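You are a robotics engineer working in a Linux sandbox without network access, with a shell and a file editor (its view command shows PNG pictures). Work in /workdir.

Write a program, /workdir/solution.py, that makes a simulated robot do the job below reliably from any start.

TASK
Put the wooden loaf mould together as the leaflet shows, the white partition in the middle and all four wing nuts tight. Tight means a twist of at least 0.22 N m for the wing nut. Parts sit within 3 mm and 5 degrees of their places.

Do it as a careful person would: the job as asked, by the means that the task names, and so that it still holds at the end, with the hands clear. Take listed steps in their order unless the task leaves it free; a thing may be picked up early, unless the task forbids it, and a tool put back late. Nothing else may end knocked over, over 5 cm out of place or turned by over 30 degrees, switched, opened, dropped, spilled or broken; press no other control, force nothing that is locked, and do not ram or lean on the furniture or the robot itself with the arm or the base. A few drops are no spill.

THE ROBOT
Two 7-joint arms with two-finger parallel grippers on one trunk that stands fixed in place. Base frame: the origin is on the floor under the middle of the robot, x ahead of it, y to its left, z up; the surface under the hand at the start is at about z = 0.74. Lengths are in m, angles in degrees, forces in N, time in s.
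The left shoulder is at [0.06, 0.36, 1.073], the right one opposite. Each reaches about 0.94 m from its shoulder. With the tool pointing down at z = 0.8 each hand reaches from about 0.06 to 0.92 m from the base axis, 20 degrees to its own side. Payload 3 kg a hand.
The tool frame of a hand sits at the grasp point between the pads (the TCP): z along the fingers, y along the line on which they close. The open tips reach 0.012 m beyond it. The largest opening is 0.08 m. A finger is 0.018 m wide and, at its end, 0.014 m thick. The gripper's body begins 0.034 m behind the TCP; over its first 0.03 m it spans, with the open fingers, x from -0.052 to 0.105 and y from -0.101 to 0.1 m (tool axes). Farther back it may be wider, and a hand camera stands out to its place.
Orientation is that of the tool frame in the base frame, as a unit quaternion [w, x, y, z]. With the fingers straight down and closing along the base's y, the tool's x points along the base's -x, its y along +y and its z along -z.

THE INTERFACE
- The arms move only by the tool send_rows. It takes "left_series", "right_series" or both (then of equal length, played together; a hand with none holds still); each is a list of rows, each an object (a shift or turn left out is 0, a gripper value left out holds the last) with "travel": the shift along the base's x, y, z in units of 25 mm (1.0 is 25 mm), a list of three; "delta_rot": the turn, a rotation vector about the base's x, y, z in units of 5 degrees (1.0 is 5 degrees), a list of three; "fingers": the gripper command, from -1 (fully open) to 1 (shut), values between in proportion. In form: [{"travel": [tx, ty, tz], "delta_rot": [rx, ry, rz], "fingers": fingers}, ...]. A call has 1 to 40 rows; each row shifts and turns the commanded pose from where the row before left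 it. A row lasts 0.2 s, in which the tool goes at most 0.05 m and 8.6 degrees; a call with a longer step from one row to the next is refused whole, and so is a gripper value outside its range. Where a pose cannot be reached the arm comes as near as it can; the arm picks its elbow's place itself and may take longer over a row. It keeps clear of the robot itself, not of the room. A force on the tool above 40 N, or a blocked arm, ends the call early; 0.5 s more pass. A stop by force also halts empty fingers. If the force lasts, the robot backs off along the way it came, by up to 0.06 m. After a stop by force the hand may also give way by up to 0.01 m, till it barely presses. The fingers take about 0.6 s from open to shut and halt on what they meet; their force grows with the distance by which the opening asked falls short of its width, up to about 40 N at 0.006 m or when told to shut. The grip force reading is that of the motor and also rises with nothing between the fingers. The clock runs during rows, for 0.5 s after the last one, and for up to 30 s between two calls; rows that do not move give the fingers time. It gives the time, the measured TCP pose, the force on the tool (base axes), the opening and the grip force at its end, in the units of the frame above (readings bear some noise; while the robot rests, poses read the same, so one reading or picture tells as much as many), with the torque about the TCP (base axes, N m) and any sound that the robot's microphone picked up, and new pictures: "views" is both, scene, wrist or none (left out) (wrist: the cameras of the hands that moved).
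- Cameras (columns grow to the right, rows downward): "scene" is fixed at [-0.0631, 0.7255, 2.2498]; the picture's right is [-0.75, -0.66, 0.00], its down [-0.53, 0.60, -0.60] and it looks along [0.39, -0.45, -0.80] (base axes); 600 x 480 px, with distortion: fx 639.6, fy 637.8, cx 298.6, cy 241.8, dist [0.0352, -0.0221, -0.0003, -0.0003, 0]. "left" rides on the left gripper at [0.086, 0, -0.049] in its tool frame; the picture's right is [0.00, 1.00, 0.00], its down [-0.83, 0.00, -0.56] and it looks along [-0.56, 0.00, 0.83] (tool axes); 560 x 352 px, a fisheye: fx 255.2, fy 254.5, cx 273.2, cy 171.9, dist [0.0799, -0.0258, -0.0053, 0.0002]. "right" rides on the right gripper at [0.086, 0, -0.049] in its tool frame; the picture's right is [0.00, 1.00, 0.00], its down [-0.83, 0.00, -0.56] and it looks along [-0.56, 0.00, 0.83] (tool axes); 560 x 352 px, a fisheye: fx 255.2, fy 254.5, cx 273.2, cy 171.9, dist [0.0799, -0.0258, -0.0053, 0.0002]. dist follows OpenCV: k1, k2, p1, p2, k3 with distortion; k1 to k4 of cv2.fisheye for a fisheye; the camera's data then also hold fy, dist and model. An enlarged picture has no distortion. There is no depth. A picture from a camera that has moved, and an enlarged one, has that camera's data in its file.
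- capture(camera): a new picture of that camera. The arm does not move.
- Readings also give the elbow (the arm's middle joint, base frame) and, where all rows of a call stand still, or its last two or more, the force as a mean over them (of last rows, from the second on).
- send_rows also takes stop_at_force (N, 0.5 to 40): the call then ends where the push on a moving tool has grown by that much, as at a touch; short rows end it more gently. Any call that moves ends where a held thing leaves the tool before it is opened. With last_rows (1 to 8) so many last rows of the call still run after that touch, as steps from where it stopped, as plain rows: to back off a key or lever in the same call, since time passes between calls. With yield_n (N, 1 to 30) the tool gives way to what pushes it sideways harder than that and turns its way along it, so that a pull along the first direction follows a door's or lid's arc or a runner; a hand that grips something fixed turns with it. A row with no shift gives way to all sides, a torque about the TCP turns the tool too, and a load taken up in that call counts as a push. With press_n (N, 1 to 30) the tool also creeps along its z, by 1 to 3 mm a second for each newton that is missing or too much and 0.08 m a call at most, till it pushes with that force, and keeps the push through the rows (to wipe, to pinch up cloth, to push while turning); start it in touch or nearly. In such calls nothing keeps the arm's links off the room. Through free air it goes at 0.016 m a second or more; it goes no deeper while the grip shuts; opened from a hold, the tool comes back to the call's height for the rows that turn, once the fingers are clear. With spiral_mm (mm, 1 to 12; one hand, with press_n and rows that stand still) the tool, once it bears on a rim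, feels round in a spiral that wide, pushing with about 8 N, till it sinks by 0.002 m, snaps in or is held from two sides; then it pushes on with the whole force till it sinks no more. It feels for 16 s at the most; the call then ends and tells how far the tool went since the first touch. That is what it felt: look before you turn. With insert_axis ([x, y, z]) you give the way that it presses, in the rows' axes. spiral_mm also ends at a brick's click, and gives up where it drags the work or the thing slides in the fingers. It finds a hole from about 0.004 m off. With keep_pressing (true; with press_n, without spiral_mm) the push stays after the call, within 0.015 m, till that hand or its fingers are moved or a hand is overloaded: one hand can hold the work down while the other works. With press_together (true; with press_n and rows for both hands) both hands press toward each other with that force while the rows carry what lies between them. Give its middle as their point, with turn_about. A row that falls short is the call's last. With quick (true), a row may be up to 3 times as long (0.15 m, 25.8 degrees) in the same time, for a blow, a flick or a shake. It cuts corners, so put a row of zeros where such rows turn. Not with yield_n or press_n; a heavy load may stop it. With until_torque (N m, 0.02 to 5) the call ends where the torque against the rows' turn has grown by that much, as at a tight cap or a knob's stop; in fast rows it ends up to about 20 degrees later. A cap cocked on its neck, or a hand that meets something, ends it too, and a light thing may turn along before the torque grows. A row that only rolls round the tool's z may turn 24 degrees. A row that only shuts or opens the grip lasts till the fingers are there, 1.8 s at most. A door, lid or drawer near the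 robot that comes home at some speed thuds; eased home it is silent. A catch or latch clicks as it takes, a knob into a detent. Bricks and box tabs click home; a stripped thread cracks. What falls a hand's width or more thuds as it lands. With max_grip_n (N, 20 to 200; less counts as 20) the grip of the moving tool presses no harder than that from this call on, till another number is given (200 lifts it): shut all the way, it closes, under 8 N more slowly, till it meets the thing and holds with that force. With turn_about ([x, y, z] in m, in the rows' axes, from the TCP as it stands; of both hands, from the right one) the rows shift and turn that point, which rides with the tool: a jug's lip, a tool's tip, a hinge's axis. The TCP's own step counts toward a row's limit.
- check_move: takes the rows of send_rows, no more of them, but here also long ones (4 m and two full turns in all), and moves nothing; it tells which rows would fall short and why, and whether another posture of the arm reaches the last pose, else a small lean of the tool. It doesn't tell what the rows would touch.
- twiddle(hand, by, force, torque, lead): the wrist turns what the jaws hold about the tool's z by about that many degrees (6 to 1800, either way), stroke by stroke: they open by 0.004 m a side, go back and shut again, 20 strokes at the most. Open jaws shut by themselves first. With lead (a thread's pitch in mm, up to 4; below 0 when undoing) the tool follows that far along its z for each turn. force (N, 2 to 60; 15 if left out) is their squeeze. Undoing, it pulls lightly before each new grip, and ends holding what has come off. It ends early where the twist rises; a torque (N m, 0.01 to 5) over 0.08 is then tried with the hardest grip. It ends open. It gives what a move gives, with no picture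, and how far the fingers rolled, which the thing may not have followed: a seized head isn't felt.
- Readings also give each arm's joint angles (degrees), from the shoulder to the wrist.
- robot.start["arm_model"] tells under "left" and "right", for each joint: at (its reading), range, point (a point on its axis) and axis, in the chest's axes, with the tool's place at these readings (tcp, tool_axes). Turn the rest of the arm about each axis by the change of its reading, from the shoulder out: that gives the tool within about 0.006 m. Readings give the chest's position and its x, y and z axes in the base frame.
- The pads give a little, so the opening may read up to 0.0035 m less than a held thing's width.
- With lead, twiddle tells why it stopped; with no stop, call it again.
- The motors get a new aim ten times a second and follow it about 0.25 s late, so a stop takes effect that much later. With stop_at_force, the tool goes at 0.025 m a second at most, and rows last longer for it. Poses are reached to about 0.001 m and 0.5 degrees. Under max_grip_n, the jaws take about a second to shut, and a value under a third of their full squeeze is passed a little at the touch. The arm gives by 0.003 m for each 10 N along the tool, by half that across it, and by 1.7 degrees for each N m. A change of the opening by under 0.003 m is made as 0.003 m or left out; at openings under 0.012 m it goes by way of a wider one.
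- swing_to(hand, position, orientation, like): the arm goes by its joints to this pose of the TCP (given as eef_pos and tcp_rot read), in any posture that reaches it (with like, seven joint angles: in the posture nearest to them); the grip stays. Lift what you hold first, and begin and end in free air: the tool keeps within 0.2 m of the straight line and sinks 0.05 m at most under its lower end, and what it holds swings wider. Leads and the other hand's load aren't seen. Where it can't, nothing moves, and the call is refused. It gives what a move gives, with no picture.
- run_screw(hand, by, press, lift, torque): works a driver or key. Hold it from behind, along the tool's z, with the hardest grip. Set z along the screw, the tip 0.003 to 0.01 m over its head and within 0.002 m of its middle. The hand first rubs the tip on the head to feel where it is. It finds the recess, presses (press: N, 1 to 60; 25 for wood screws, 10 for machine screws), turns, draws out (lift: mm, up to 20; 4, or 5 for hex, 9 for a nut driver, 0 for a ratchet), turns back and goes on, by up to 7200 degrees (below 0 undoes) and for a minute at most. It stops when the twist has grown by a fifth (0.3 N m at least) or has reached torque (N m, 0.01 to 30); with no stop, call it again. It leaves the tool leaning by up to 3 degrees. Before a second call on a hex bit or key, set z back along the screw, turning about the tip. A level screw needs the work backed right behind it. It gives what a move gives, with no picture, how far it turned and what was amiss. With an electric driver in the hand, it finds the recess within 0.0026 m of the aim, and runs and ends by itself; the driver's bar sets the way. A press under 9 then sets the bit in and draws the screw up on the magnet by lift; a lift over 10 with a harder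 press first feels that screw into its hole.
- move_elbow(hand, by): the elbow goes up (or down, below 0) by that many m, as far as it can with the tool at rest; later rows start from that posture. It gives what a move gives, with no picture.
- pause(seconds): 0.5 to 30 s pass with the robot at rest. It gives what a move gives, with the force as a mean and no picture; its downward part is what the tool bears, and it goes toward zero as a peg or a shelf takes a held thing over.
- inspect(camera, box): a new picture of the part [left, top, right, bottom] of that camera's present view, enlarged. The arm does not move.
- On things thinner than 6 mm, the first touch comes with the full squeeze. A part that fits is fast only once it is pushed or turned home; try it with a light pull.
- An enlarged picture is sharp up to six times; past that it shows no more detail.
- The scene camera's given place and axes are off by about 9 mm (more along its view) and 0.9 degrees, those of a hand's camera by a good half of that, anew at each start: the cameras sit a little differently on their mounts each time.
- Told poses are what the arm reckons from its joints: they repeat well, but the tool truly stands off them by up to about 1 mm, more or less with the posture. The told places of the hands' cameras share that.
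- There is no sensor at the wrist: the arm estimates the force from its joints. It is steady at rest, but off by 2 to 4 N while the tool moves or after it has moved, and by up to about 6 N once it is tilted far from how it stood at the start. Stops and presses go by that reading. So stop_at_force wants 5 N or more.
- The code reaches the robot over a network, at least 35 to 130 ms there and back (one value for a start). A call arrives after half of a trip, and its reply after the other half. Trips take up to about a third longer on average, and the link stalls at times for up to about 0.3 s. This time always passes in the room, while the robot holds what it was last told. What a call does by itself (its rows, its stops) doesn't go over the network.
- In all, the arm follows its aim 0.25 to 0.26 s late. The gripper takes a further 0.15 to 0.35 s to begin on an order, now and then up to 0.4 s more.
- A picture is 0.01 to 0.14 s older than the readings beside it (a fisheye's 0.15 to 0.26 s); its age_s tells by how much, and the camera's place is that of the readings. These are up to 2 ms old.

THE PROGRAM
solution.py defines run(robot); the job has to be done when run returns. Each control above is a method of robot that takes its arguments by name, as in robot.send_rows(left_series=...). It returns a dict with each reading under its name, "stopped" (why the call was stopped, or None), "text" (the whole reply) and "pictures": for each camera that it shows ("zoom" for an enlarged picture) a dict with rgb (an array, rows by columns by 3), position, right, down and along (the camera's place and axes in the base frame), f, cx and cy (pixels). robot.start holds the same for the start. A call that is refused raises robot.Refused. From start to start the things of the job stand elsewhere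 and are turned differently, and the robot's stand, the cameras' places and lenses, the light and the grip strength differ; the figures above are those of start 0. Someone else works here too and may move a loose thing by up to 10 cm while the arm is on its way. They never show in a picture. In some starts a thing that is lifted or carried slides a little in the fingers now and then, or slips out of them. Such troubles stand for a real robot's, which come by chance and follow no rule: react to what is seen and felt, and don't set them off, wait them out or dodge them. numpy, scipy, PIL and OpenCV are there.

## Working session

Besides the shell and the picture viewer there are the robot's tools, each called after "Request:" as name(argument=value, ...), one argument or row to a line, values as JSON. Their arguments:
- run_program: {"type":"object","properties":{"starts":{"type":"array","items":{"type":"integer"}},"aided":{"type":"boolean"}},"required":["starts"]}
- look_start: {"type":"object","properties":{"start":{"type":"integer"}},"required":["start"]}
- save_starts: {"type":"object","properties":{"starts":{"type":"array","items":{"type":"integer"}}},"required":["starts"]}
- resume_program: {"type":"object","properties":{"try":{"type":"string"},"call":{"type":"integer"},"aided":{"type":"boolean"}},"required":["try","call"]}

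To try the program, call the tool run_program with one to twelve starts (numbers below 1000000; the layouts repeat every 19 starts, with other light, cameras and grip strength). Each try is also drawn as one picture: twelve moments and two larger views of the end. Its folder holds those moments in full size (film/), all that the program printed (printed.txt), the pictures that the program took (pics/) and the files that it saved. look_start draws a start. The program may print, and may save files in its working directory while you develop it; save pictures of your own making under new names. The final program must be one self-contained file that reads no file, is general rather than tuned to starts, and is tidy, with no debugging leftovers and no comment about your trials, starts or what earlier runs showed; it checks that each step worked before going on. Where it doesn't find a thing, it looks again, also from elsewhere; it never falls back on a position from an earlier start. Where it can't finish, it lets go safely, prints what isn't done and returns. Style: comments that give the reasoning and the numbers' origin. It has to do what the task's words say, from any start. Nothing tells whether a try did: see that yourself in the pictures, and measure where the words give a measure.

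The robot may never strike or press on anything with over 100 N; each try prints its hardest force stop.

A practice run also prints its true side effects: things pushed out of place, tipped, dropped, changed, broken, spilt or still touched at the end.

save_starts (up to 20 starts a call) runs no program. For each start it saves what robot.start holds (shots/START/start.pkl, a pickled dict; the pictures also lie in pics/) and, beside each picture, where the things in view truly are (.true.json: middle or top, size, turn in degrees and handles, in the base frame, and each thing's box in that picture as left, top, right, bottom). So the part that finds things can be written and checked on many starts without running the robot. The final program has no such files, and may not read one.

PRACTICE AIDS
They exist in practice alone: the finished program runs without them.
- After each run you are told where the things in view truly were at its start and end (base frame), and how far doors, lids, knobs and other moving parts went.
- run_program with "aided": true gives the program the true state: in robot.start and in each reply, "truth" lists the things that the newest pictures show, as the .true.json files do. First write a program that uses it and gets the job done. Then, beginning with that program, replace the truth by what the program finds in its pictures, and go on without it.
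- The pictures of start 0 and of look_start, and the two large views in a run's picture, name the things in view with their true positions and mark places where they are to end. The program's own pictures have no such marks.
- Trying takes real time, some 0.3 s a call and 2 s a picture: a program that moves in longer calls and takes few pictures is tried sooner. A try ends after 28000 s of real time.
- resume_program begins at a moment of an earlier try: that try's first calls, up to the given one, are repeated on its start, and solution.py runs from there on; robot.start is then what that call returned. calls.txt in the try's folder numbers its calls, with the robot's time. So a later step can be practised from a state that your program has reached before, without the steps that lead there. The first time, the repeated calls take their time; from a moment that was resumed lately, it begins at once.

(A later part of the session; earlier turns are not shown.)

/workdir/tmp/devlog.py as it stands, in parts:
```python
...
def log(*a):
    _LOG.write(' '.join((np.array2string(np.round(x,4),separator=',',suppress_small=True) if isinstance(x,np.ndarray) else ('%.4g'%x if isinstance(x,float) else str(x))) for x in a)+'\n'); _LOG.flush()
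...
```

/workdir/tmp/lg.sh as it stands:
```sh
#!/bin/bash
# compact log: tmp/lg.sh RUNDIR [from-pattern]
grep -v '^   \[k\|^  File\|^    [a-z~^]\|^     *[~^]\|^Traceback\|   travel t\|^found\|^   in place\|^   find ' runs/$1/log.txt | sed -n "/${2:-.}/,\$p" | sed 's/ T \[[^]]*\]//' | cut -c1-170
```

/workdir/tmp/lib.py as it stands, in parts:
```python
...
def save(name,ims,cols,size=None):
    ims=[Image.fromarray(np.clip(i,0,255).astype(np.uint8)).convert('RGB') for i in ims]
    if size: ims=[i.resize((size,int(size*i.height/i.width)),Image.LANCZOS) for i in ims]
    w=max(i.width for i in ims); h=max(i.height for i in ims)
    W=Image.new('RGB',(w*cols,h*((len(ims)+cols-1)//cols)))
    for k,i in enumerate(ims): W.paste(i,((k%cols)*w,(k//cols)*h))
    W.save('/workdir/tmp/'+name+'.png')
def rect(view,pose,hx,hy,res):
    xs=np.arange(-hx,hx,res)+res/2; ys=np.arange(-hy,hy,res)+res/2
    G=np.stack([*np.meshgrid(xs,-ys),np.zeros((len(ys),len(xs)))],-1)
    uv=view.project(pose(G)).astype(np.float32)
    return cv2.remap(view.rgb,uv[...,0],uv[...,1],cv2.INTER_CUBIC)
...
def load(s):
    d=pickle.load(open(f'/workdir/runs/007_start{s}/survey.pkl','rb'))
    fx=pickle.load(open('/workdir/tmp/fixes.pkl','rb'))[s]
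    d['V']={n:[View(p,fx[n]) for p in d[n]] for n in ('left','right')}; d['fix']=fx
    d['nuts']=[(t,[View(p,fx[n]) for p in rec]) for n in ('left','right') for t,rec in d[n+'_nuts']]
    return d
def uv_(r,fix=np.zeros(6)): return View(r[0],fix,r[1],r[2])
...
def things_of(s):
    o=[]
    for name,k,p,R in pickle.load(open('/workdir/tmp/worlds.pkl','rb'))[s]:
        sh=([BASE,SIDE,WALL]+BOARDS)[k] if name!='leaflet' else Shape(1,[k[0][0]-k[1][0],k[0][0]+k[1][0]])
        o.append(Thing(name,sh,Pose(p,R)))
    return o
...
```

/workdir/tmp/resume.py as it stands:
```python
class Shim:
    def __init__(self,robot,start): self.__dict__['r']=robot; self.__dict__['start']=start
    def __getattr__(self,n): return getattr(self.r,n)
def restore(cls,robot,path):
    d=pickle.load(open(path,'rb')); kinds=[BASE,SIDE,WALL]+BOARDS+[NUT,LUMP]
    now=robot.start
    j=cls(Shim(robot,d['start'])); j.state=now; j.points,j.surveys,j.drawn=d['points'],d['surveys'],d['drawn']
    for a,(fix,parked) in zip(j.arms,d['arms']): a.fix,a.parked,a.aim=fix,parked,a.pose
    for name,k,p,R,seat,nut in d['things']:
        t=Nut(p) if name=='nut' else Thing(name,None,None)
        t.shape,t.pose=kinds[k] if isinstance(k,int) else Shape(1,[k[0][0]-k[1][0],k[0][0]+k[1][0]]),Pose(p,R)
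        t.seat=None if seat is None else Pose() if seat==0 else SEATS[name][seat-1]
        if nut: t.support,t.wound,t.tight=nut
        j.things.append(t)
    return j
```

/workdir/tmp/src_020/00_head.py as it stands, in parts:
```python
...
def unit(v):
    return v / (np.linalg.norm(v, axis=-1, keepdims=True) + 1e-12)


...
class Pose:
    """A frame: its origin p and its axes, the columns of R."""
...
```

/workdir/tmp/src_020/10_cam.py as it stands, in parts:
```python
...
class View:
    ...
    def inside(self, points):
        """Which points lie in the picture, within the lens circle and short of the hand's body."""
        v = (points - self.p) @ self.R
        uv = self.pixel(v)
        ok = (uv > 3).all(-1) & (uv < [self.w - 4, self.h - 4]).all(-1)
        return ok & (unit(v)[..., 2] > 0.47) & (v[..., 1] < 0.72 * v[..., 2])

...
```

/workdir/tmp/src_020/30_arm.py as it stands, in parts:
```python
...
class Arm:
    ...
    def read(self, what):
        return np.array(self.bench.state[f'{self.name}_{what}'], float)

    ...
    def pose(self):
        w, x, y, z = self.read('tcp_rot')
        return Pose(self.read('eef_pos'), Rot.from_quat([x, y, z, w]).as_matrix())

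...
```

```bash
cd /workdir; for s in 48 50; do echo == $s; grep -v '^   \[k\|^found\|^   in place\|^   find \|^     *[~^]' runs/021_start$s/log.txt | grep -B7 -A16 -m2 "^Traceback" | grep -v '^  File' | cut -c1-200; done; grep -n -i "left the tool\|slip" runs/021_start*/calls.txt | cut -c1-300
```

```text
== 48
spots [([0.708, 0.282], 0.24), ([0.458, -0.158], 0.23), ([0.534, -0.372], 0.21), ([0.702, 0.324], 0.2), ([0.472, 0.254], 0.13), ([0.486, -0.328], 0.12), ([0.472, 0.322], 0.11)]
side left [0.   ,0.   ,0.053] 0.04 1.457
   travel t 119.5 [ 0.33,-0.52, 1.08] off 0.4 0.3 elbow 0.01 sunk 0.00 q7 2 
   travel t 124.5 [0.464 ,0.1376,0.8875] off 0.3 0.1 elbow 0.01 sunk -0.00 q7 -3 
   refit [-0.4166, 0.1686, 0.1767] [ 0.01,-0.  , 0.02] 0.8061 96
   shut t=132.3 [0.4635,0.1381,0.7976] F [-1.9, 0.1,-0.2] T [-0.17,-0.23,-0.04] op 0.0241 q7 -86 
   hold [ 0.436 , 0.0941,-1.4614] [ 0.06,-0.25,-0.07] 0.8314 28 op 0.0241 1
Traceback (most recent call last):
--
partition right [0.   ,0.   ,0.053] 0.026 1.127
   travel t 412.8 [0.33,0.52,1.08] off 0.4 0.3 elbow 0.27 sunk 0.06 q7 -39 
   elbow 0.15 q7 -22 414.1 (np.float64(0.0006164414002968298), np.float64(0.31422498927507525))
   travel t 419.2 [ 0.6096,-0.4397, 0.8889] off 0.3 0.4 elbow 0.09 sunk 0.02 q7 -19 
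   refit [-0.2083, 0.7708, 0.0278] [-0.  ,-0.  , 0.35] 0.7967 42
   shut t=428.1 [ 0.609 ,-0.439 , 0.7993] F [0. ,0. ,0.4] T [ 0.  ,-0.15, 0.12] op 0.0098 q7 -198 
   hold [ 0.0979,-0.0514, 0.0805] [-0.06,-0.4 , 0.01] 0.8142 48 op 0.0098 1
Traceback (most recent call last):
== 50
   groove [ 0.6282,-0.1453,-0.0361] 0.5547 46
   push -1.9 t=268.8 [ 0.67  ,-0.0255, 0.8092] F [-0.2, 0.8, 4. ] T [ 0.01, 0.14,-0.09] op 0.0096 q7 17 
partition right [0.   ,0.   ,0.053] 0.026 2.395
   travel t 275.9 [ 0.6598,-0.3099, 0.8882] off 0.5 0.1 elbow 0.02 sunk 0.00 q7 -4 
   refit [-0.3134, 0.3666, 0.0751] [ 0.  ,-0.  , 0.09] 0.7925 48
   shut t=285.4 [ 0.6596,-0.3099, 0.798 ] F [ 0.6, 0.9,-1.2] T [-0.08,-0.03,-0.01] op 0.0096 q7 -11 
   hold [ 0.0458,-0.0845, 0.484 ] [-0.08, 0.68,-0.11] 0.6308 54 op 0.0096 1
Traceback (most recent call last):
<run_path>.Lost: the partition slipped out of the fingers

TROUBLE 1 t 292
   travel t 297.5 [ 0.33,-0.52, 1.08] off 0.5 0.3 elbow 0.05 sunk 0.01 q7 7 
   travel t 338.9 [0.33,0.52,1.08] off 0.4 0.2 elbow 0.04 sunk 0.01 q7 5 
mould [0.6545,0.0699,0.7396] 0.621
Traceback (most recent call last):
<run_path>.Lost: not all the wooden parts were found

TROUBLE 2 t 376
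   travel t 392.1 [ 0.33,-0.52, 1.08] off 0.6 0.2 elbow 0.01 sunk 0.00 q7 2 
   travel t 433.7 [0.33,0.52,1.08] off 0.5 0.3 elbow 0.02 sunk 0.00 q7 2 
mould [0.6547,0.0699,0.7395] 0.6277
```

View /workdir/runs/021_start61/film.png

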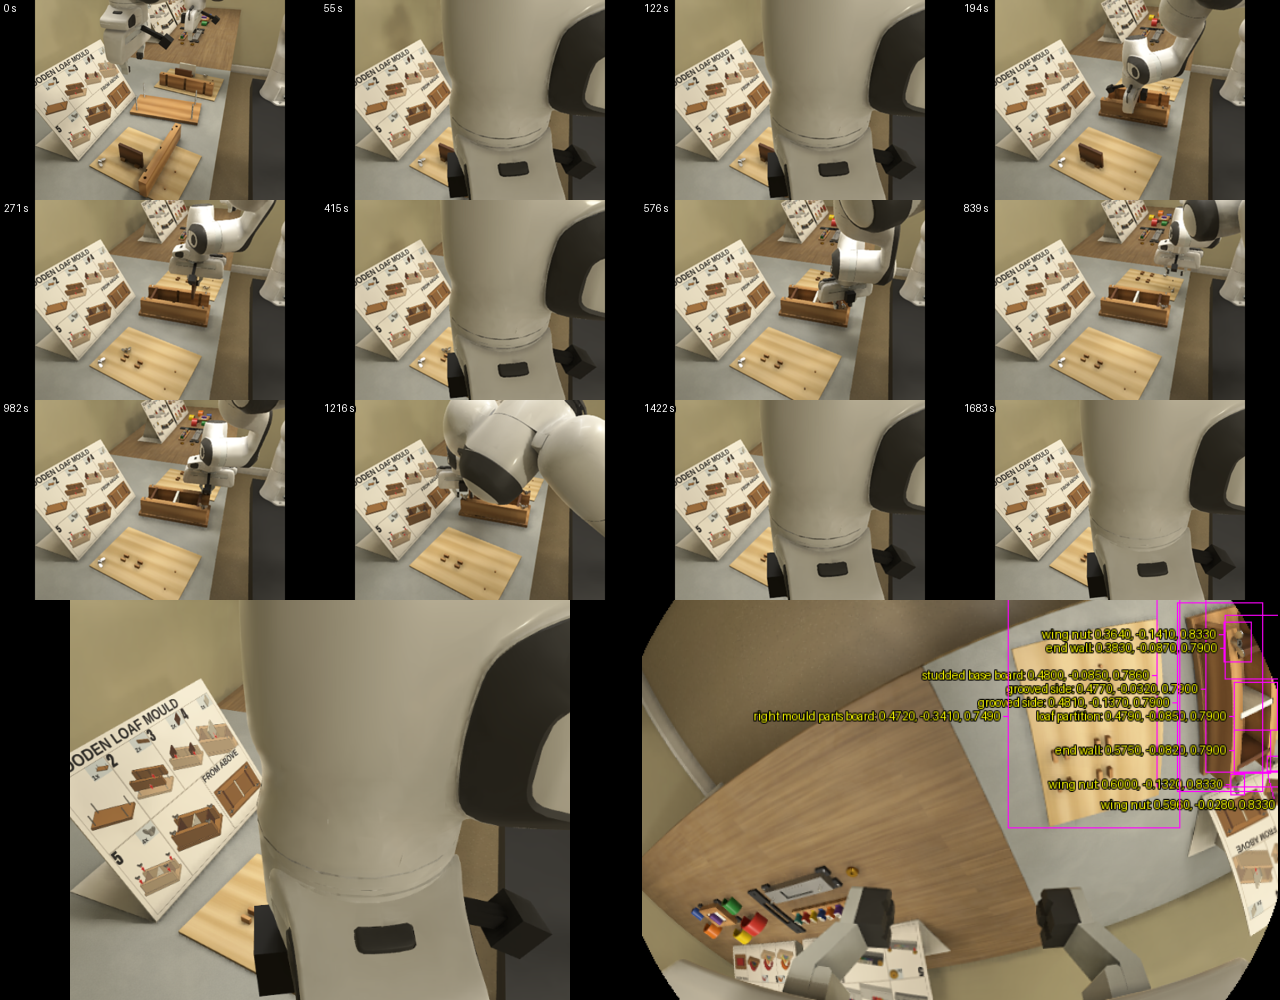

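```bash
cd /workdir; head -c 1500 runs/021_start50/calls.txt; echo; grep -n "stopp" runs/021_start50/calls.txt | cut -c1-250 | tail -5; tmp/lg.sh 021_start44 'CHECKPOINT nuts2' | grep -v "grip -\|stroke\|twist\|^    *raise\|^    *self\|^    *return\|^    *stopped" | cut -c1-160 | head -120
```

```text
1 3.5 s send_rows
2 7.9 s send_rows
3 8.7 s send_rows
4 10.5 s swing_to
5 11.6 s pause
6 12.8 s pause
7 12.9 s capture
8 15.6 s swing_to
9 16.7 s pause
10 17.8 s pause
11 18.0 s capture
12 20.6 s swing_to
13 21.7 s pause
14 22.8 s pause
15 22.9 s capture
16 25.4 s swing_to
17 26.5 s pause
18 27.6 s pause
19 27.8 s capture
20 30.8 s swing_to
21 31.9 s pause
22 33.0 s pause
23 33.2 s capture
24 37.0 s swing_to
25 38.1 s pause
26 39.2 s pause
27 39.4 s capture
28 41.3 s swing_to
29 42.4 s pause
30 43.5 s pause
31 43.7 s capture
32 43.9 s inspect
33 44.0 s inspect
34 50.3 s send_rows
35 51.1 s send_rows
36 53.1 s swing_to
37 54.2 s pause
38 55.3 s pause
39 55.5 s capture
40 58.2 s swing_to
41 59.5 s pause
42 60.7 s pause
43 60.8 s capture
44 63.4 s swing_to
45 64.5 s pause
46 65.7 s pause
47 65.8 s capture
48 68.2 s swing_to
49 69.4 s pause
50 70.5 s pause
51 70.7 s capture
52 73.7 s swing_to
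53 74.8 s pause
54 75.9 s pause
55 76.2 s capture
56 80.0 s swing_to
57 81.2 s pause
58 82.3 s pause
59 82.5 s capture
60 84.4 s swing_to
61 85.5 s pause
62 86.6 s pause
63 86.8 s capture
64 86.9 s inspect
65 87.1 s inspect
66 121.0 s send_rows
67 121.8 s send_rows
68 122.9 s pause
69 123.1 s capture
70 124.3 s send_rows
71 125.6 s send_rows
72 127.8 s send_rows
73 129.1 s send_rows
74 130.7 s send_rows
75 131.8 s pause
76 131.9 s capture
77 135.7 s send_rows
78 136.9 s pause
79 137.0 s capture
80 138.9 s send_rows
81 143.4 s send_rows
82 144.6 s send_rows
83 145.6 s send_rows
84 147.3 s sen
CHECKPOINT nuts2 t 438.8
NUT [ 0.51 ,-0.386, 0.742] [-0.118,-0.052, 0.083] right 438.8
   support 0.6747 [ 2.0755,-4.1057, 0.0573] tilt 98
study right [ 0.5121,-0.3901, 0.7521] tilt 98 roll 11 settled 0.0
   pick lean -27 cost 12 True [  -9.,  19.,  -1., 131.,  22.,  53.,-168.]
   down err [-0.0308, 0.4322,-1.0548] [ 0.6,-0.8,-1.6] None
   pinched t=485.8 [ 0.5139,-0.3923, 0.761 ] F [ 0.5,-0.4,-1.9] op 0.0344 q7 -167 
   nut hold [5.7751,0.1177,7.708 ] [-0.1456, 0.1177,-0.1079] [0.4,0.3,0.9] tilt 98 0.7996 op 0.0344 False
   set down [ 0.5356,-0.4042, 0.7629] tilt 21 lean 51 [ 13., 23., -4.,132.,-62., 58.,-31.]
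   down err [ 0.1906,-0.3896,-0.1524] [-2.9, 0.5, 5.6] None
   support 0.6155 [-0.2909, 4.1146,-2.0568] tilt 0
study right [ 0.5354,-0.4084, 0.7559] tilt 0 roll -0 settled 0.2
   down err [-0.2298, 0.1443,-1.4   ] [-1. , 0.3,-0.6] None
   pinched t=534.0 [ 0.5352,-0.4082, 0.7639] F [-1.1, 0.3,-0.6] op 0.0345 q7 -103 
   refit [-0.2015, 0.0261, 0.3364] [ 0.02,-0.  ,-0.02] 0.5726 379
   touch t=546.2 [ 0.5908,-0.1598, 0.8406] F [-0.2, 0. ,-0.7] op 0.0345 q7 -62 stopped in row 9 (ri
   touch t=547.6 [ 0.5908,-0.1598, 0.8406] F [-0.3, 0. ,-0.5] op 0.0345 q7 -62 stopped in row 4 (ri
   pressed t=548.6 [ 0.5908,-0.1597, 0.8406] F [-0.7,-0.3, 2.1] op 0.0345 q7 -62 
   nut hold [-0.1422,-0.0753, 3.0819] [-0.4083,-0.0753,-0.0168] [-0.8,-0.4,-0.5] tilt 0 0.8031 op 0.0345 False
   stud [ 0.4015,-3.2017,-0.0013] 0.418 28 [0.39, 0.41]
   over err [-0.2522, 0.1652,-0.7   ]
   touch t=555.6 [ 0.5702,-0.1795, 0.8496] F [0. ,0.1,0.6] op 0.0345 q7 -63 stopped in row 6 (ri
   touch t=556.9 [ 0.5702,-0.1794, 0.8496] F [0.3,0.1,0.3] op 0.0345 q7 -63 stopped in row 4 (ri
   pressed t=557.9 [ 0.5706,-0.1798, 0.8496] F [-0.3, 0.4, 3. ] op 0.0345 q7 -63 
   height 9.0
   refit [ 0.1811,-0.0565,-0.11  ] [ 0.02,-0.01,-0.03] 0.5686 382
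   touch t=566.5 [ 0.5915,-0.1606, 0.8407] F [ 0.3, 1.3,-1.3] op 0.0345 q7 -63 stopped in row 9 (ri
   touch t=567.9 [ 0.5915,-0.1606, 0.8407] F [ 0. , 1.4,-1.1] op 0.0345 q7 -63 stopped in row 4 (ri
   pressed t=568.9 [ 0.5915,-0.1606, 0.8407] F [-0.3, 1.2, 1. ] op 0.0345 q7 -63 
   nut hold [-0.2925,-0.1008, 3.1485] [-0.1504,-0.0255, 0.0666] [-0.2, 0.4,-0.1] tilt 1 0.8017 op 0.0345 False
   stud [-4.5918,-2.1105, 0.0008] 0.3981 28 [0.36, 0.39]
   over err [ 0.1369, 0.2012,-0.3   ]
   touch t=576.0 [ 0.5652,-0.1789, 0.8496] F [-0.9, 0.8, 0. ] op 0.0345 q7 -63 stopped in row 6 (ri
   touch t=577.3 [ 0.5652,-0.1788, 0.8496] F [-0.9, 0.8,-0.6] op 0.0345 q7 -63 stopped in row 4 (ri
   pressed t=578.3 [ 0.5653,-0.1788, 0.8496] F [-1.3, 0.5, 1.9] op 0.0345 q7 -63 
   height 8.9
   refit [0.042 ,0.1829,0.0272] [ 0.02,-0.  , 0.02] 0.5762 379
   touch t=586.5 [ 0.591 ,-0.1607, 0.8406] F [ 0. ,-0.1,-0.3] op 0.0345 q7 -62 stopped in row 9 (ri
   touch t=588.0 [ 0.591 ,-0.1607, 0.8406] F [ 0. ,-0.3, 0.2] op 0.0345 q7 -62 stopped in row 4 (ri
   pressed t=588.9 [ 0.5911,-0.1606, 0.8406] F [-0.5,-0.5, 2.5] op 0.0345 q7 -62 
   nut hold [-0.1268,-0.0927, 3.0429] [ 0.1658, 0.0081,-0.1056] [ 0.2,-0. , 0. ] tilt 0 0.8164 op 0.0345 False
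   stud [0.9975,0.5269,0.0055] 0.7541 28 [0.46, 0.47]
   over err [ 0.24  , 0.1582,-0.3   ]
   touch t=596.2 [ 0.5717,-0.1761, 0.8464] F [ 0.9, 1.6,-0.1] op 0.0345 q7 -63 stopped in row 8 (ri
   touch t=597.5 [ 0.5717,-0.176 , 0.8464] F [ 1.5, 2.2,-0.9] op 0.0345 q7 -62 stopped in row 4 (ri
   pressed t=598.5 [ 0.5718,-0.176 , 0.8464] F [0. ,2.1,2.3] op 0.0345 q7 -63 
   height 5.8
   rolled on 170 t=602.3 [ 0.5718,-0.1765, 0.8459] F [-0.8,-2.3, 2.3] op 0.0345 q7 93 
   support 0.6774 [-0.1116,-0.4754, 1.0373] tilt 0
   grip 139..210 t=631.1 [ 0.5713,-0.1764, 0.8396] F [-0.1,-1.2,-0.7] op 0.0135 q7 4 
TIGHT 6.277 792
NUT [0.482,0.216,0.742] [-0.118, 0.052, 0.083] left 792
   support 0.7158 [-4.0643, 1.1175,-4.4392] tilt 131
study left [0.4779,0.2171,0.7476] tilt 131 roll 0 settled -0.4
   pick lean 0 cost -1 False [ 10., 12.,  8.,148., -5., 21.,-83.]
   down err [ 0.2716, 0.1304,-1.2409] [ 0.2,-2.1,-0.7] None
   pinched t=825.5 [0.4819,0.2174,0.7601] F [ 0.3,-3. , 4.5] op 0.0155 q7 -73 
   set down [0.5288,0.1709,0.7687] tilt 113 lean 33 [   4.,  27.,  11., 118.,  20.,  61.,-149.]
   down err [ 0.6339,-0.1338, 0.9386] [-0.5,-1.2, 6.1] None
   support 0.7159 [-2.4552,-7.9998,-7.6952] tilt 98
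study left [0.518 ,0.162 ,0.7518] tilt 98 roll -10 settled 0.3
   pick lean -26 cost 17 True [  8., 20., 13.,151., -5.,-16., -8.]
   down err [-0.0003,-0.5261,-0.7091] [ 0.2,-1.6, 1.5] None
   pinched t=867.5 [0.5152,0.1634,0.7605] F [ 0.1,-1.9, 2.4] op 0.0343 q7 -9 
<run_path>.Lost: the nut slipped out of the fingers

TROUBLE 1 t 870
mould [ 0.6312,-0.0627, 0.7393] 0.6702
spots [([0.476, 0.262], 0.21), ([0.508, 0.162], 0.21), ([0.694, -0.484], 0.18), ([0.558, -0.434], 0.12), ([0.558, -0.364], 0.12), ([0.532, 0.276], 0.12), ([0.54
CHECKPOINT nuts3 t 955
NUT [0.508,0.162,0.742] [-0.118, 0.052, 0.083] left 955
   support 0.6407 [2.7546,6.2997,3.7273] tilt 0
study left [0.5108,0.1683,0.7557] tilt 0 roll -0 settled 0.3
   down err [ 0.0342, 0.1987,-0.9   ] [-1.2,-0.4,-2.1] None
   pinched t=1008.2 [0.5109,0.1686,0.7642] F [-1.4,-0.6,-2.1] op 0.0346 q7 -151 
<run_path>.Lost: the nut slipped out of the fingers

TROUBLE 2 t 1014
mould [ 0.6311,-0.0625, 0.7392] 0.6733
spots [([0.48, 0.182], 0.23), ([0.476, 0.262], 0.22), ([0.692, -0.486], 0.19), ([0.558, -0.364], 0.13), ([0.558, -0.434], 0.12), ([0.532, 0.276], 0.12), ([0.54,
CHECKPOINT nuts4 t 1096
NUT [0.48 ,0.182,0.742] [-0.118, 0.052, 0.083] right 1096
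   support 0.6913 [-5.8648, 1.5178,-6.1081] tilt 98
study right [0.4741,0.1835,0.7459] tilt 98 roll 10 settled 0.2
   pick lean -26 cost 17 True [ 50., 40.,  6.,101.,-48., 38.,103.]
   down err [-0.1728, 0.2084,-0.6781] [-1.1, 0.3, 1.8] None
   pinched t=1138.6 [0.4712,0.1843,0.7547] F [-0.1, 0.4, 3.5] op 0.0343 q7 105 
   nut hold [5.2968,0.0697,7.068 ] [-0.3575, 0.0697,-0.5621] [-0.9, 1.3, 1.6] tilt 97 0.8644 op 0.0343 False
   set down [0.5204,0.129 ,0.7628] tilt 20 lean 51 [ 44., 37.,  8.,109.,-96., 41.,-48.]
   down err [ 0.3993, 0.0017,-0.1833] [0.7,0.5,1.3] None
   support 0.606 [-3.8321,-0.3334,-2.0521] tilt 0
study right [0.5242,0.1286,0.7557] tilt 0 roll -0 settled 0.3
   down err [ 0.0182,-0.9894,-1.2   ] [ 0.1,-1.3, 0.3] None
   pinched t=1183.9 [0.5241,0.1276,0.7639] F [-0.1,-1.3, 0.1] op 0.0346 q7 -118 
   refit [-0.3802, 0.0762, 0.1857] [ 0.02,-0.  ,-0.01] 0.6629 405
   touch t=1195.7 [ 0.5265,-0.0781, 0.8401] F [ 0.3, 1. ,-1. ] op 0.0345 q7 -38 stopped in row 7 (ri
   touch t=1197.0 [ 0.5267,-0.0781, 0.8401] F [ 0. , 1. ,-0.6] op 0.0345 q7 -38 stopped in row 3 (ri
   pressed t=1198.0 [ 0.5267,-0.0781, 0.84  ] F [-0.3, 0.7, 1.6] op 0.0345 q7 -38 
   nut hold [1.4729,0.0257,2.4803] [ 1.2348, 0.0257,-0.6217] [0.5,0.5,0.8] tilt 1 0.7706 op 0.0345 False
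   stud [1.2394,0.4134,0.0042] 0.7998 28 [0.38, 0.42]
   over err [-0.2374,-0.1843,-0.4   ]
   touch t=1205.1 [ 0.5068,-0.0922, 0.846 ] F [ 0.1,-0.4,-0.1] op 0.0345 q7 -39 stopped in row 8 (ri
   touch t=1206.4 [ 0.5068,-0.0922, 0.846 ] F [ 0.4,-0.2,-0.5] op 0.0345 q7 -39 stopped in row 4 (ri
   pressed t=1207.4 [ 0.5068,-0.0922, 0.846 ] F [-0.3,-0.6, 2. ] op 0.0345 q7 -39 
   height 6.0
   rolled on 150 t=1210.8 [ 0.5065,-0.0947, 0.8454] F [-3.2,-5.8, 2.5] op 0.0345 q7 99 
   support 0.7396 [-0.7838, 0.7327, 1.2071] tilt 0
   grip 145..205 t=1236.8 [ 0.5058,-0.0927, 0.8397] F [-0.8, 0.4,-1.4] op 0.0135 q7 12 
TIGHT 6.247 1380
NUT [0.476,0.262,0.742] [0.118,0.052,0.083] left 1380
   support 0.7313 [-1.4031,-0.3666,-4.34  ] tilt 107
study left [0.4746,0.2616,0.7477] tilt 107 roll 13 settled -0.2
   pick lean 18 cost 2 False [ 11., 13.,  5.,142.,-21., 41.,-27.]
   down err [ 0.0975, 0.0223,-1.1381] [-0.7,-2. ,-1.1] None
   pinched t=1414.0 [0.4761,0.265 ,0.761 ] F [-1.9,-1.7,-1.2] op 0.0156 q7 -20 
   set down [0.5058,0.25  ,0.7668] tilt 89 lean 3 [  8., 12.,  5.,146., -9., 20., 51.]
   down err [-0.5833,-0.0864,-0.5769] [0.4,0.5,0.4] None
   support 0.7176 [ 1.9732, 1.0676,-2.3376] tilt 98
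study left [0.5146,0.2518,0.752 ] tilt 98 roll 11 settled 0.1
   pick lean -18 cost -1 False [   3.,  18.,   7., 134.,  14.,  43.,-150.]
```

```bash
cd /workdir; python3 - <<'EOF'
import glob,re
for d in sorted(glob.glob('runs/0[12]*')):
    try: L=open(d+'/log.txt').read().splitlines()
    except: continue
    big=[]; n=0; nn=0
    for l in L:
        m=re.match(r'   hold \[([^\]]*)\] \[([^\]]*)\]',l)
        if m:
            v=[float(x) for x in m[1].split(',')]; r=[float(x) for x in m[2].split(',')]
            if max(map(abs,v))>2 or max(map(abs,r))>2: big.append(l[3:100])
        m=re.match(r'   nut hold \[([^\]]*)\] \[([^\]]*)\] \[([^\]]*)\]',l)
        if m:
            v=[float(x) for x in m[2].split(',')]; r=[float(x) for x in m[3].split(',')]
            if max(map(abs,v))>2 or max(map(abs,r))>4: big.append(l[3:130])
        n+=l.startswith('   shut'); nn+=l.startswith('   pinched')
    print(d,'wood',n,'nuts',nn,'slips',[l.split('the ')[1].split()[0] for l in L if 'Lost: ' in l and 'slipped' in l],big[:4])
EOF
```

```text
runs/010_start13 wood 0 nuts 0 slips [] []
runs/010_start16 wood 0 nuts 0 slips [] []
runs/010_start17 wood 0 nuts 0 slips [] []
runs/010_start18 wood 0 nuts 0 slips [] []
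runs/011_start16 wood 0 nuts 0 slips [] []
runs/011_start17 wood 0 nuts 0 slips [] []
runs/011_start3 wood 0 nuts 0 slips [] []
runs/011_start7 wood 0 nuts 0 slips [] []
runs/012_start0 wood 0 nuts 0 slips [] []
runs/012_start13 wood 0 nuts 0 slips [] []
runs/012_start3 wood 0 nuts 0 slips [] []
runs/012_start7 wood 0 nuts 0 slips [] []
runs/013_start10 wood 2 nuts 0 slips [] []
runs/013_start14 wood 2 nuts 0 slips [] []
runs/013_start4 wood 2 nuts 0 slips [] []
runs/013_start8 wood 2 nuts 0 slips [] []
runs/014_start4 wood 0 nuts 0 slips [] []
runs/015_start10 wood 5 nuts 0 slips [] []
runs/015_start14 wood 5 nuts 0 slips [] ['hold [-2.3496,-0.142 , 0.7972] [-0.2 ,-0.22,-0.05] 0.7122 50 op 0.0097']
runs/015_start4 wood 5 nuts 0 slips [] []
runs/015_start8 wood 5 nuts 0 slips [] []
runs/016_start0 wood 5 nuts 1 slips [] []
runs/016_start10 wood 5 nuts 7 slips [] ['hold [ 0.6842,-0.0383,-2.526 ] [ 0.02,-0.75,-0.01] 0.6694 54 op 0.0096', 'nut hold [-0.393 ,-0.1622, 3.6374] [-0.6571,-0.1622,-0.9631] [  0.6,-21. , -1. ] tilt 21 0.2544 op 0.0348']
runs/016_start18 wood 5 nuts 0 slips [] ['hold [-1.269 ,-0.1435, 2.3052] [ 0.07, 0.35,-0.06] 0.7016 56 op 0.0097']
runs/016_start4 wood 5 nuts 6 slips [] ['nut hold [-1.0573,-0.2689, 4.1048] [-0.8323,-0.2689,-0.4946] [-2.7,-9. ,-1.5] tilt 10 0.3637 op 0.0346', 'nut hold [0.1406,0.2684,3.9694] [ 0.0254, 0.2684,-0.4283] [  0. ,-12.5,  1.8] tilt 13 0.3644 op 0.0346', 'nut hold [ 3.2966,-0.1197, 6.2617] [ 0.0542,-0.1197, 0.1242] [-1.6,39.6, 1.1] tilt 55 0.1897 op 0.0346']
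runs/017_start10 wood 0 nuts 0 slips [] []
runs/018_start10 wood 0 nuts 0 slips [] []
runs/019_start10 wood 0 nuts 0 slips [] []
runs/020_start25 wood 6 nuts 5 slips ['nut', 'nut'] ['hold [ 2.2999, 0.1214,-0.0095] [ 0.09,-0.4 ,-0.18] 0.7031 36 op 0.024 1']
runs/020_start29 wood 5 nuts 8 slips ['nut', 'nut', 'nut'] ['nut hold [-3.7407, 0.1614, 8.4071] [ 0.9538, 0.1614,-0.6976] [-3.1,-4.4,-3. ] tilt 93 0.7702 op 0.0339 False']
runs/020_start34 wood 5 nuts 101 slips ['nut'] ['hold [-0.9801, 0.0649,-0.0954] [0.05,2.55,0.07] 0.8125 26 op 0.0239 1', 'nut hold [-1.2794, 0.0158, 2.3999] [-1.1668,-0.0642,-0.208 ] [ -0.4,-27.8,  0. ] tilt 28 0.6868 op 0.0347 True', 'nut hold [-0.9587, 0.1841, 3.7143] [-0.5788, 0.1355, 0.3325] [3.3,0.2,4.4] tilt 3 0.5101 op 0.0347 True']
runs/020_start4 wood 6 nuts 3 slips [] ['hold [ 0.0521, 0.0076,-2.2106] [ 0.12,-1.44,-0.14] 0.7635 52 op 0.0097 1', 'hold [ 1.3203,-0.0636,-2.1706] [ 0.09,-0.75,-0.21] 0.7425 52 op 0.0097 1']
runs/021_start44 wood 6 nuts 10 slips ['nut', 'nut', 'nut'] []
runs/021_start48 wood 6 nuts 0 slips ['side', 'partition'] []
runs/021_start50 wood 5 nuts 0 slips ['partition'] ['hold [-2.2574, 0.0474, 1.1275] [ 0.08, 1.07,-0.07] 0.6594 52 op 0.0096 1']
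runs/021_start61 wood 6 nuts 9 slips [] ['hold [-2.1426, 0.0868, 1.9212] [ 0.14, 0.59,-0.08] 0.6997 59 op 0.0097 1']
```

```bash
cd /workdir; tmp/lg.sh 021_start48 | grep -v "^    \|groove\|refit" | head -60; ls runs/021_start48 runs/021_start48/pics | head -100 | tr '\n' ' '
```

```text
fix left [ 0.0049,-0.0085,-0.0034, 0.0015, 0.0064, 0.0019] 605
fix right [-0.0016, 0.0009, 0.0068, 0.0018,-0.0013,-0.0037] 852
mould [ 0.6232,-0.0504, 0.7393] 0.6288
spots [([0.708, 0.282], 0.24), ([0.458, -0.158], 0.23), ([0.534, -0.372], 0.21), ([0.702, 0.324], 0.2), ([0.472, 0.254], 0.13), ([0.486, -0.328], 0.12), ([0.472, 0.322], 
side left [0.   ,0.   ,0.053] 0.04 1.457
   shut t=132.3 [0.4635,0.1381,0.7976] F [-1.9, 0.1,-0.2] op 0.0241 q7 -86 
   hold [ 0.436 , 0.0941,-1.4614] [ 0.06,-0.25,-0.07] 0.8314 28 op 0.0241 1
<run_path>.Lost: the side slipped out of the fingers

TROUBLE 1 t 137
mould [ 0.6232,-0.0504, 0.7393] 0.6342
spots [([0.71, 0.282], 0.23), ([0.46, -0.16], 0.22), ([0.532, -0.374], 0.21), ([0.702, 0.324], 0.19), ([0.47, 0.256], 0.14), ([0.486, -0.328], 0.12), ([0.47, -0.396], 0.1
side left [0.   ,0.   ,0.053] 0.04 1.452
   shut t=263.2 [0.4628,0.1323,0.7978] F [-1.6,-0.1,-0.4] op 0.0241 q7 -56 
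   hold [ 0.7602, 0.1579,-0.868 ] [ 0.1 ,-0.35,-0.14] 0.7997 29 op 0.0241 1
   hold [ 0.3742, 0.0628,-0.4383] [ 0.04,-0.09,-0.02] 0.8224 29 op 0.0241 1
   push 1.0 t=275.9 [ 0.571 ,-0.049 , 0.8098] F [-0.5,-0.6,-0.5] op 0.0241 q7 -55 stopped in row 18 (l
want 0 0 [0.,0.,0.]
side right [0.   ,0.   ,0.053] 0.04 1.493
   shut t=299.1 [ 0.6028,-0.2863, 0.7994] F [0.3,1.2,2.6] op 0.0241 q7 25 
   hold [ 0.1586,-0.0488, 0.0056] [-0.03,-0.36,-0.08] 0.8041 25 op 0.0241 1
   hold [-0.0244,-0.0276,-0.013 ] [-0.01,-0.18,-0.  ] 0.8437 24 op 0.0241 1
   push 0.9 t=314.6 [ 0.6737,-0.0508, 0.8104] F [ 1.8,-0.4,-2.2] op 0.0241 q7 -52 stopped in row 18 (r
want 0 0 [0.,0.,0.]
end wall right [0.   ,0.   ,0.053] 0.026 0.8239
   shut t=333.2 [ 0.6238,-0.37  , 0.7993] F [ 0.8,-0.4, 2.3] op 0.0095 q7 -148 
   hold [-0.4444,-0.0209, 0.3525] [ 0.04,-0.14, 0.05] 0.8063 48 op 0.0095 1
   hold [-0.1597,-0.0552,-0.8961] [ 0.01,-0.54,-0.09] 0.7519 46 op 0.0095 1
   push 1.1 t=355.1 [ 0.6199,-0.1466, 0.8106] F [-1.5, 3.4, 1. ] op 0.0095 q7 32 stopped in row 13 (r
end wall left [0.   ,0.   ,0.053] 0.026 1.163
   elbow 0.05 q7 10 371.9 (np.float64(0.0002973530723968107), np.float64(0.16763744796120597))
   shut t=381.1 [0.614 ,0.2887,0.798 ] F [-0.6,-0.2, 2.2] op 0.0095 q7 -143 
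   hold [-0.8091, 0.1052,-0.2244] [ 0.09, 0.6 ,-0.03] 0.7954 44 op 0.0095 1
   hold [ 0.5191, 0.1026,-1.4693] [ 0.14,-0.43,-0.16] 0.6981 44 op 0.0095 1
   push 0.1 t=403.0 [0.6248,0.0481,0.8086] F [ 0.3,-1. , 1.3] op 0.0095 q7 -172 stopped in row 13 (l
partition right [0.   ,0.   ,0.053] 0.026 1.127
   elbow 0.15 q7 -22 414.1 (np.float64(0.0006164414002968298), np.float64(0.31422498927507525))
   shut t=428.1 [ 0.609 ,-0.439 , 0.7993] F [0. ,0. ,0.4] op 0.0098 q7 -198 
   hold [ 0.0979,-0.0514, 0.0805] [-0.06,-0.4 , 0.01] 0.8142 48 op 0.0098 1
<run_path>.Lost: the partition slipped out of the fingers

TROUBLE 2 t 433
   elbow 0.13 q7 -19 443.2 (np.float64(0.0005830951894844943), np.float64(0.07004670044742473))
mould [ 0.6233,-0.0497, 0.7399] 0.6563
<run_path>.Lost: not all the wooden parts were found

runs/021_start48: calls.txt film film.png k001_refit.jpg k002_hold.jpg k003_refit.jpg k004_hold.jpg k005_hold.jpg k006_refit.jpg k007_refit.jpg k008_hold.jpg k009_hold.jpg k010_refit.jpg k011_refit.jpg k012_hold.jpg k013_hold.jpg k014_refit.jpg k015_refit.jpg k016_groove.jpg k017_refit.jpg k018_groove.jpg k019_refit.jpg k020_hold.jpg k021_hold.jpg k022_refit.jpg k023_refit.jpg k024_groove.jpg k025_refit.jpg k026_groove.jpg k027_refit.jpg k028_hold.jpg log.txt pics printed.txt solution.py survey1.pkl survey2.pkl survey3.pkl  runs/021_start48/pics: 000_left.json 000_left.png 000_right.json 000_right.png 000_scene.json 000_scene.png 009_left.json 009_left.png 014_left.json 014_left.png 019_left.json 019_left.png 024_left.json 024_left.png 029_left.json 029_left.png 034_left.json 034_left.png 038_left.json 038_left.png 039_zoom.json 039_zoom.png 040_zoom.json 040_zoom.png 047_right.json 047_right.png 052_right.json 052_right.png 057_right.json 057_right.png 062_right.json 062_right.png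 067_right.json 067_right.png 072_right.json 072_right.png 076_right.json 076_right.png 077_zoom.json 077_zoom.png 078_zoom.json 078_zoom.png 085_left.json 085_left.png 093_left.json 093_left.png 103_left.json 103_left.png 108_left.json 108_left.png 112_left.json 112_left.png 117_left.json 117_left.png 121_left.json 121_left.png 126_left.json 126_left.png 130_left.json 
```

```bash
cd /workdir; cat > tmp/t50.py <<'EOF'
exec(open('/workdir/tmp/lib.py').read())
ims=[]
for f in ('021_start48/survey3','021_start50/survey2'):
    V=[uv_(r,fx) for r,fx in pickle.load(open(f'runs/{f}.pkl','rb'))]
    ims+=[V[i].rgb for i in (7,8,10,11)]
save('a',ims,2,640)
EOF
python3 tmp/t50.py
```

```text
(no output)
```

View /workdir/tmp/a.png

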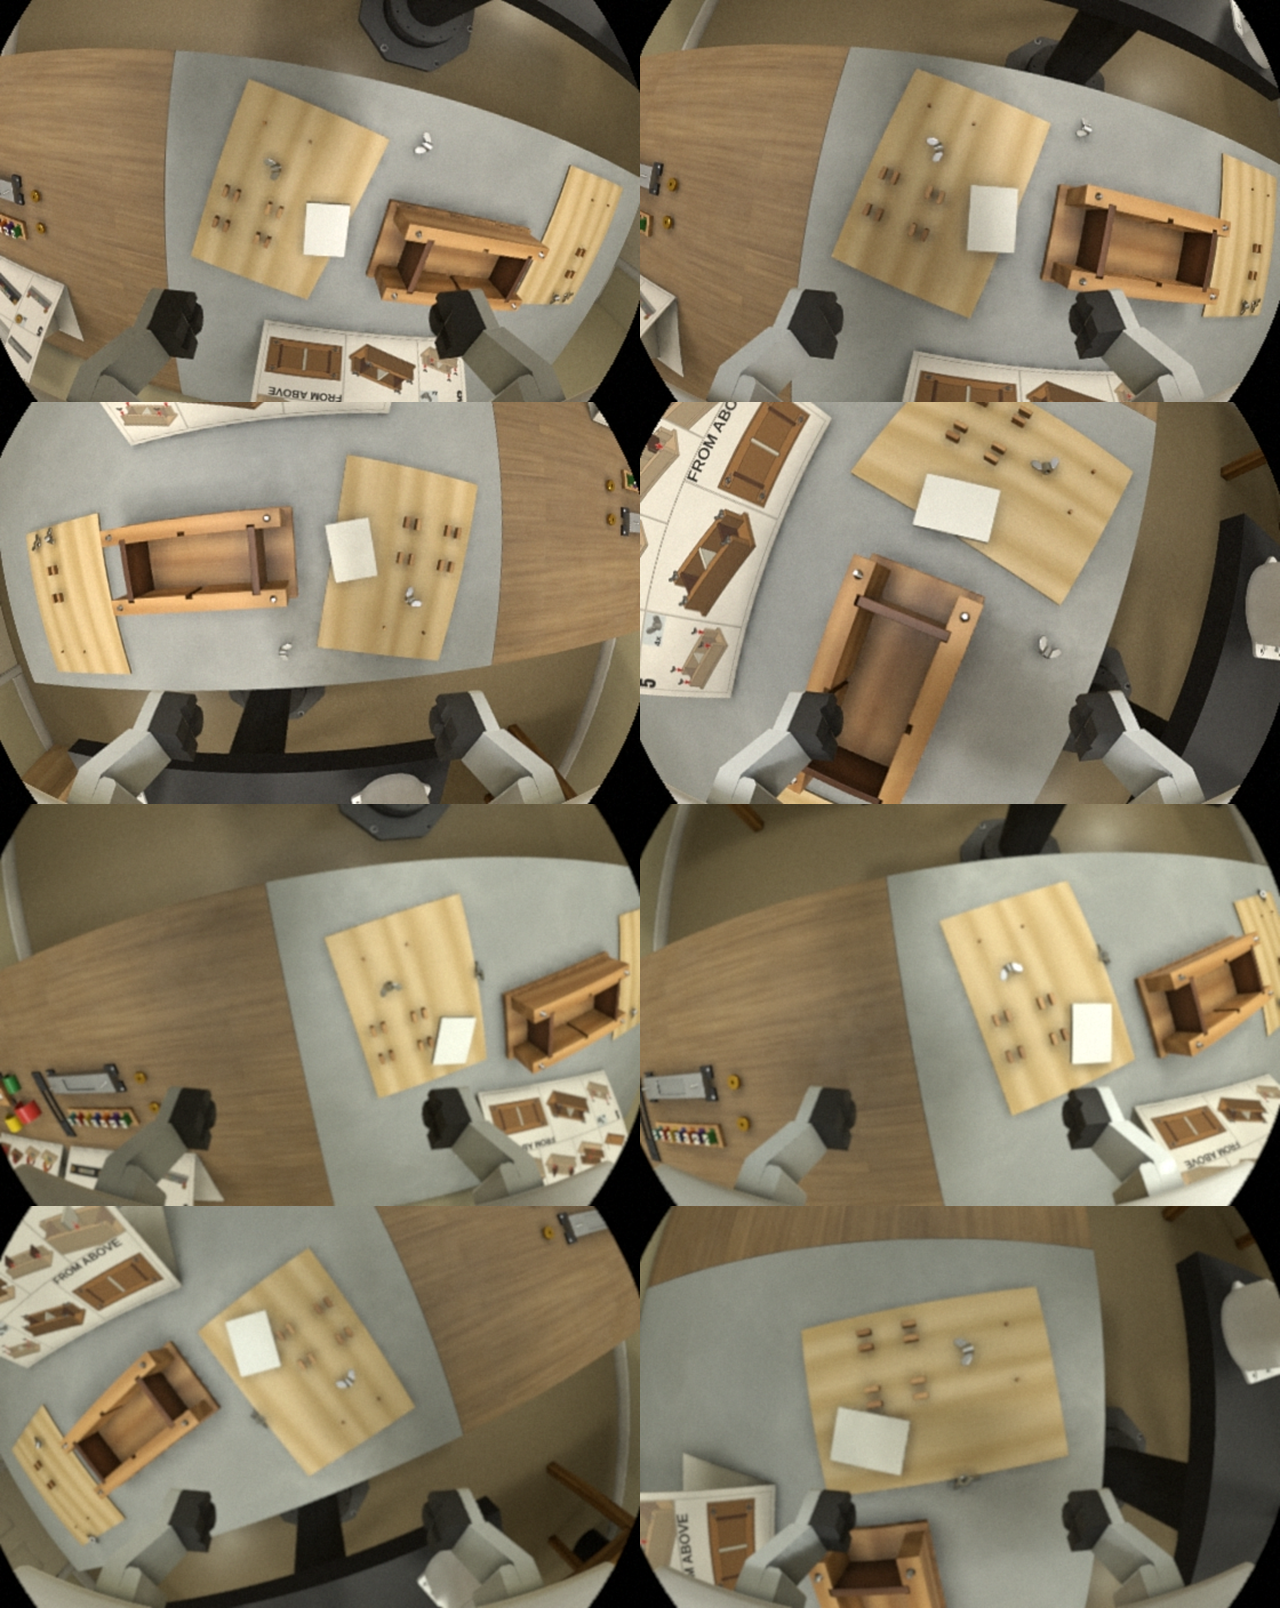

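```bash
cd /workdir; python3 - <<'EOF'
import json
t=json.load(open('shots/0/pics/000_scene.true.json'))
t=t if isinstance(t,list) else t['things']
for x in t[:7]: print(x)
EOF
cat > tmp/t51.py <<'EOF'
exec(open('/workdir/tmp/lib.py').read())
ims=[]
for s in (0,5,10):
    d=load(s); V=d['V']['left']+d['V']['right']
    for t in things_of(s):
        if t.name=='side':
            for sg in (1,-1):
                c=t.pose([0,sg*0.012,0.033]); n=t.pose.R[:,1]*sg
                v=max(V,key=lambda v:(unit(v.p-c)@n)/np.linalg.norm(v.p-c)*v.inside(t.pose([[-0.135,0,0],[0.135,0,0]])).all())
                ims.append(rect(v,Pose(c,np.array([-sg*t.pose.R[:,0],Z,n]).T),0.15,0.045,0.0005))
save('a',ims,2)
EOF
python3 tmp/t51.py
```

```text
{'name': 'studded base board', 'centre': [0.628, -0.056, 0.786], 'size': [0.29, 0.14, 0.092], 'yaw': -35.0, 'tilt': 0, 'foot_top_z': [0.74, 0.832], 'box': [254, 268, 293, 320]}
{'name': 'grooved side', 'centre': [0.619, 0.203, 0.779], 'size': [0.27, 0.024, 0.066], 'yaw': -7.0, 'tilt': 0, 'foot_top_z': [0.746, 0.812], 'box': [180, 287, 253, 371]}
{'name': 'end wall', 'centre': [0.671, 0.299, 0.779], 'size': [0.01, 0.09, 0.066], 'yaw': -97.0, 'tilt': 0, 'foot_top_z': [0.746, 0.812], 'box': [161, 323, 188, 360]}
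{'name': 'grooved side', 'centre': [0.64, -0.276, 0.779], 'size': [0.27, 0.024, 0.066], 'yaw': -6.0, 'tilt': 0, 'foot_top_z': [0.746, 0.812], 'box': [290, 185, 360, 254]}
{'name': 'end wall', 'centre': [0.671, -0.357, 0.779], 'size': [0.01, 0.09, 0.066], 'yaw': -96.0, 'tilt': 0, 'foot_top_z': [0.746, 0.812], 'box': [320, 182, 344, 214]}
{'name': 'loaf partition', 'centre': [0.663, -0.427, 0.779], 'size': [0.01, 0.09, 0.066], 'yaw': -96.0, 'tilt': 0, 'foot_top_z': [0.746, 0.812], 'box': [336, 177, 360, 202]}
{'name': 'wing nut', 'centre': [0.751, 0.263, 0.752], 'size': [0.036, 0.015, 0.02], 'yaw': 167.0, 'tilt': 98, 'foot_top_z': [0.74, 0.764], 'box': [159, 315, 170, 325]}
```

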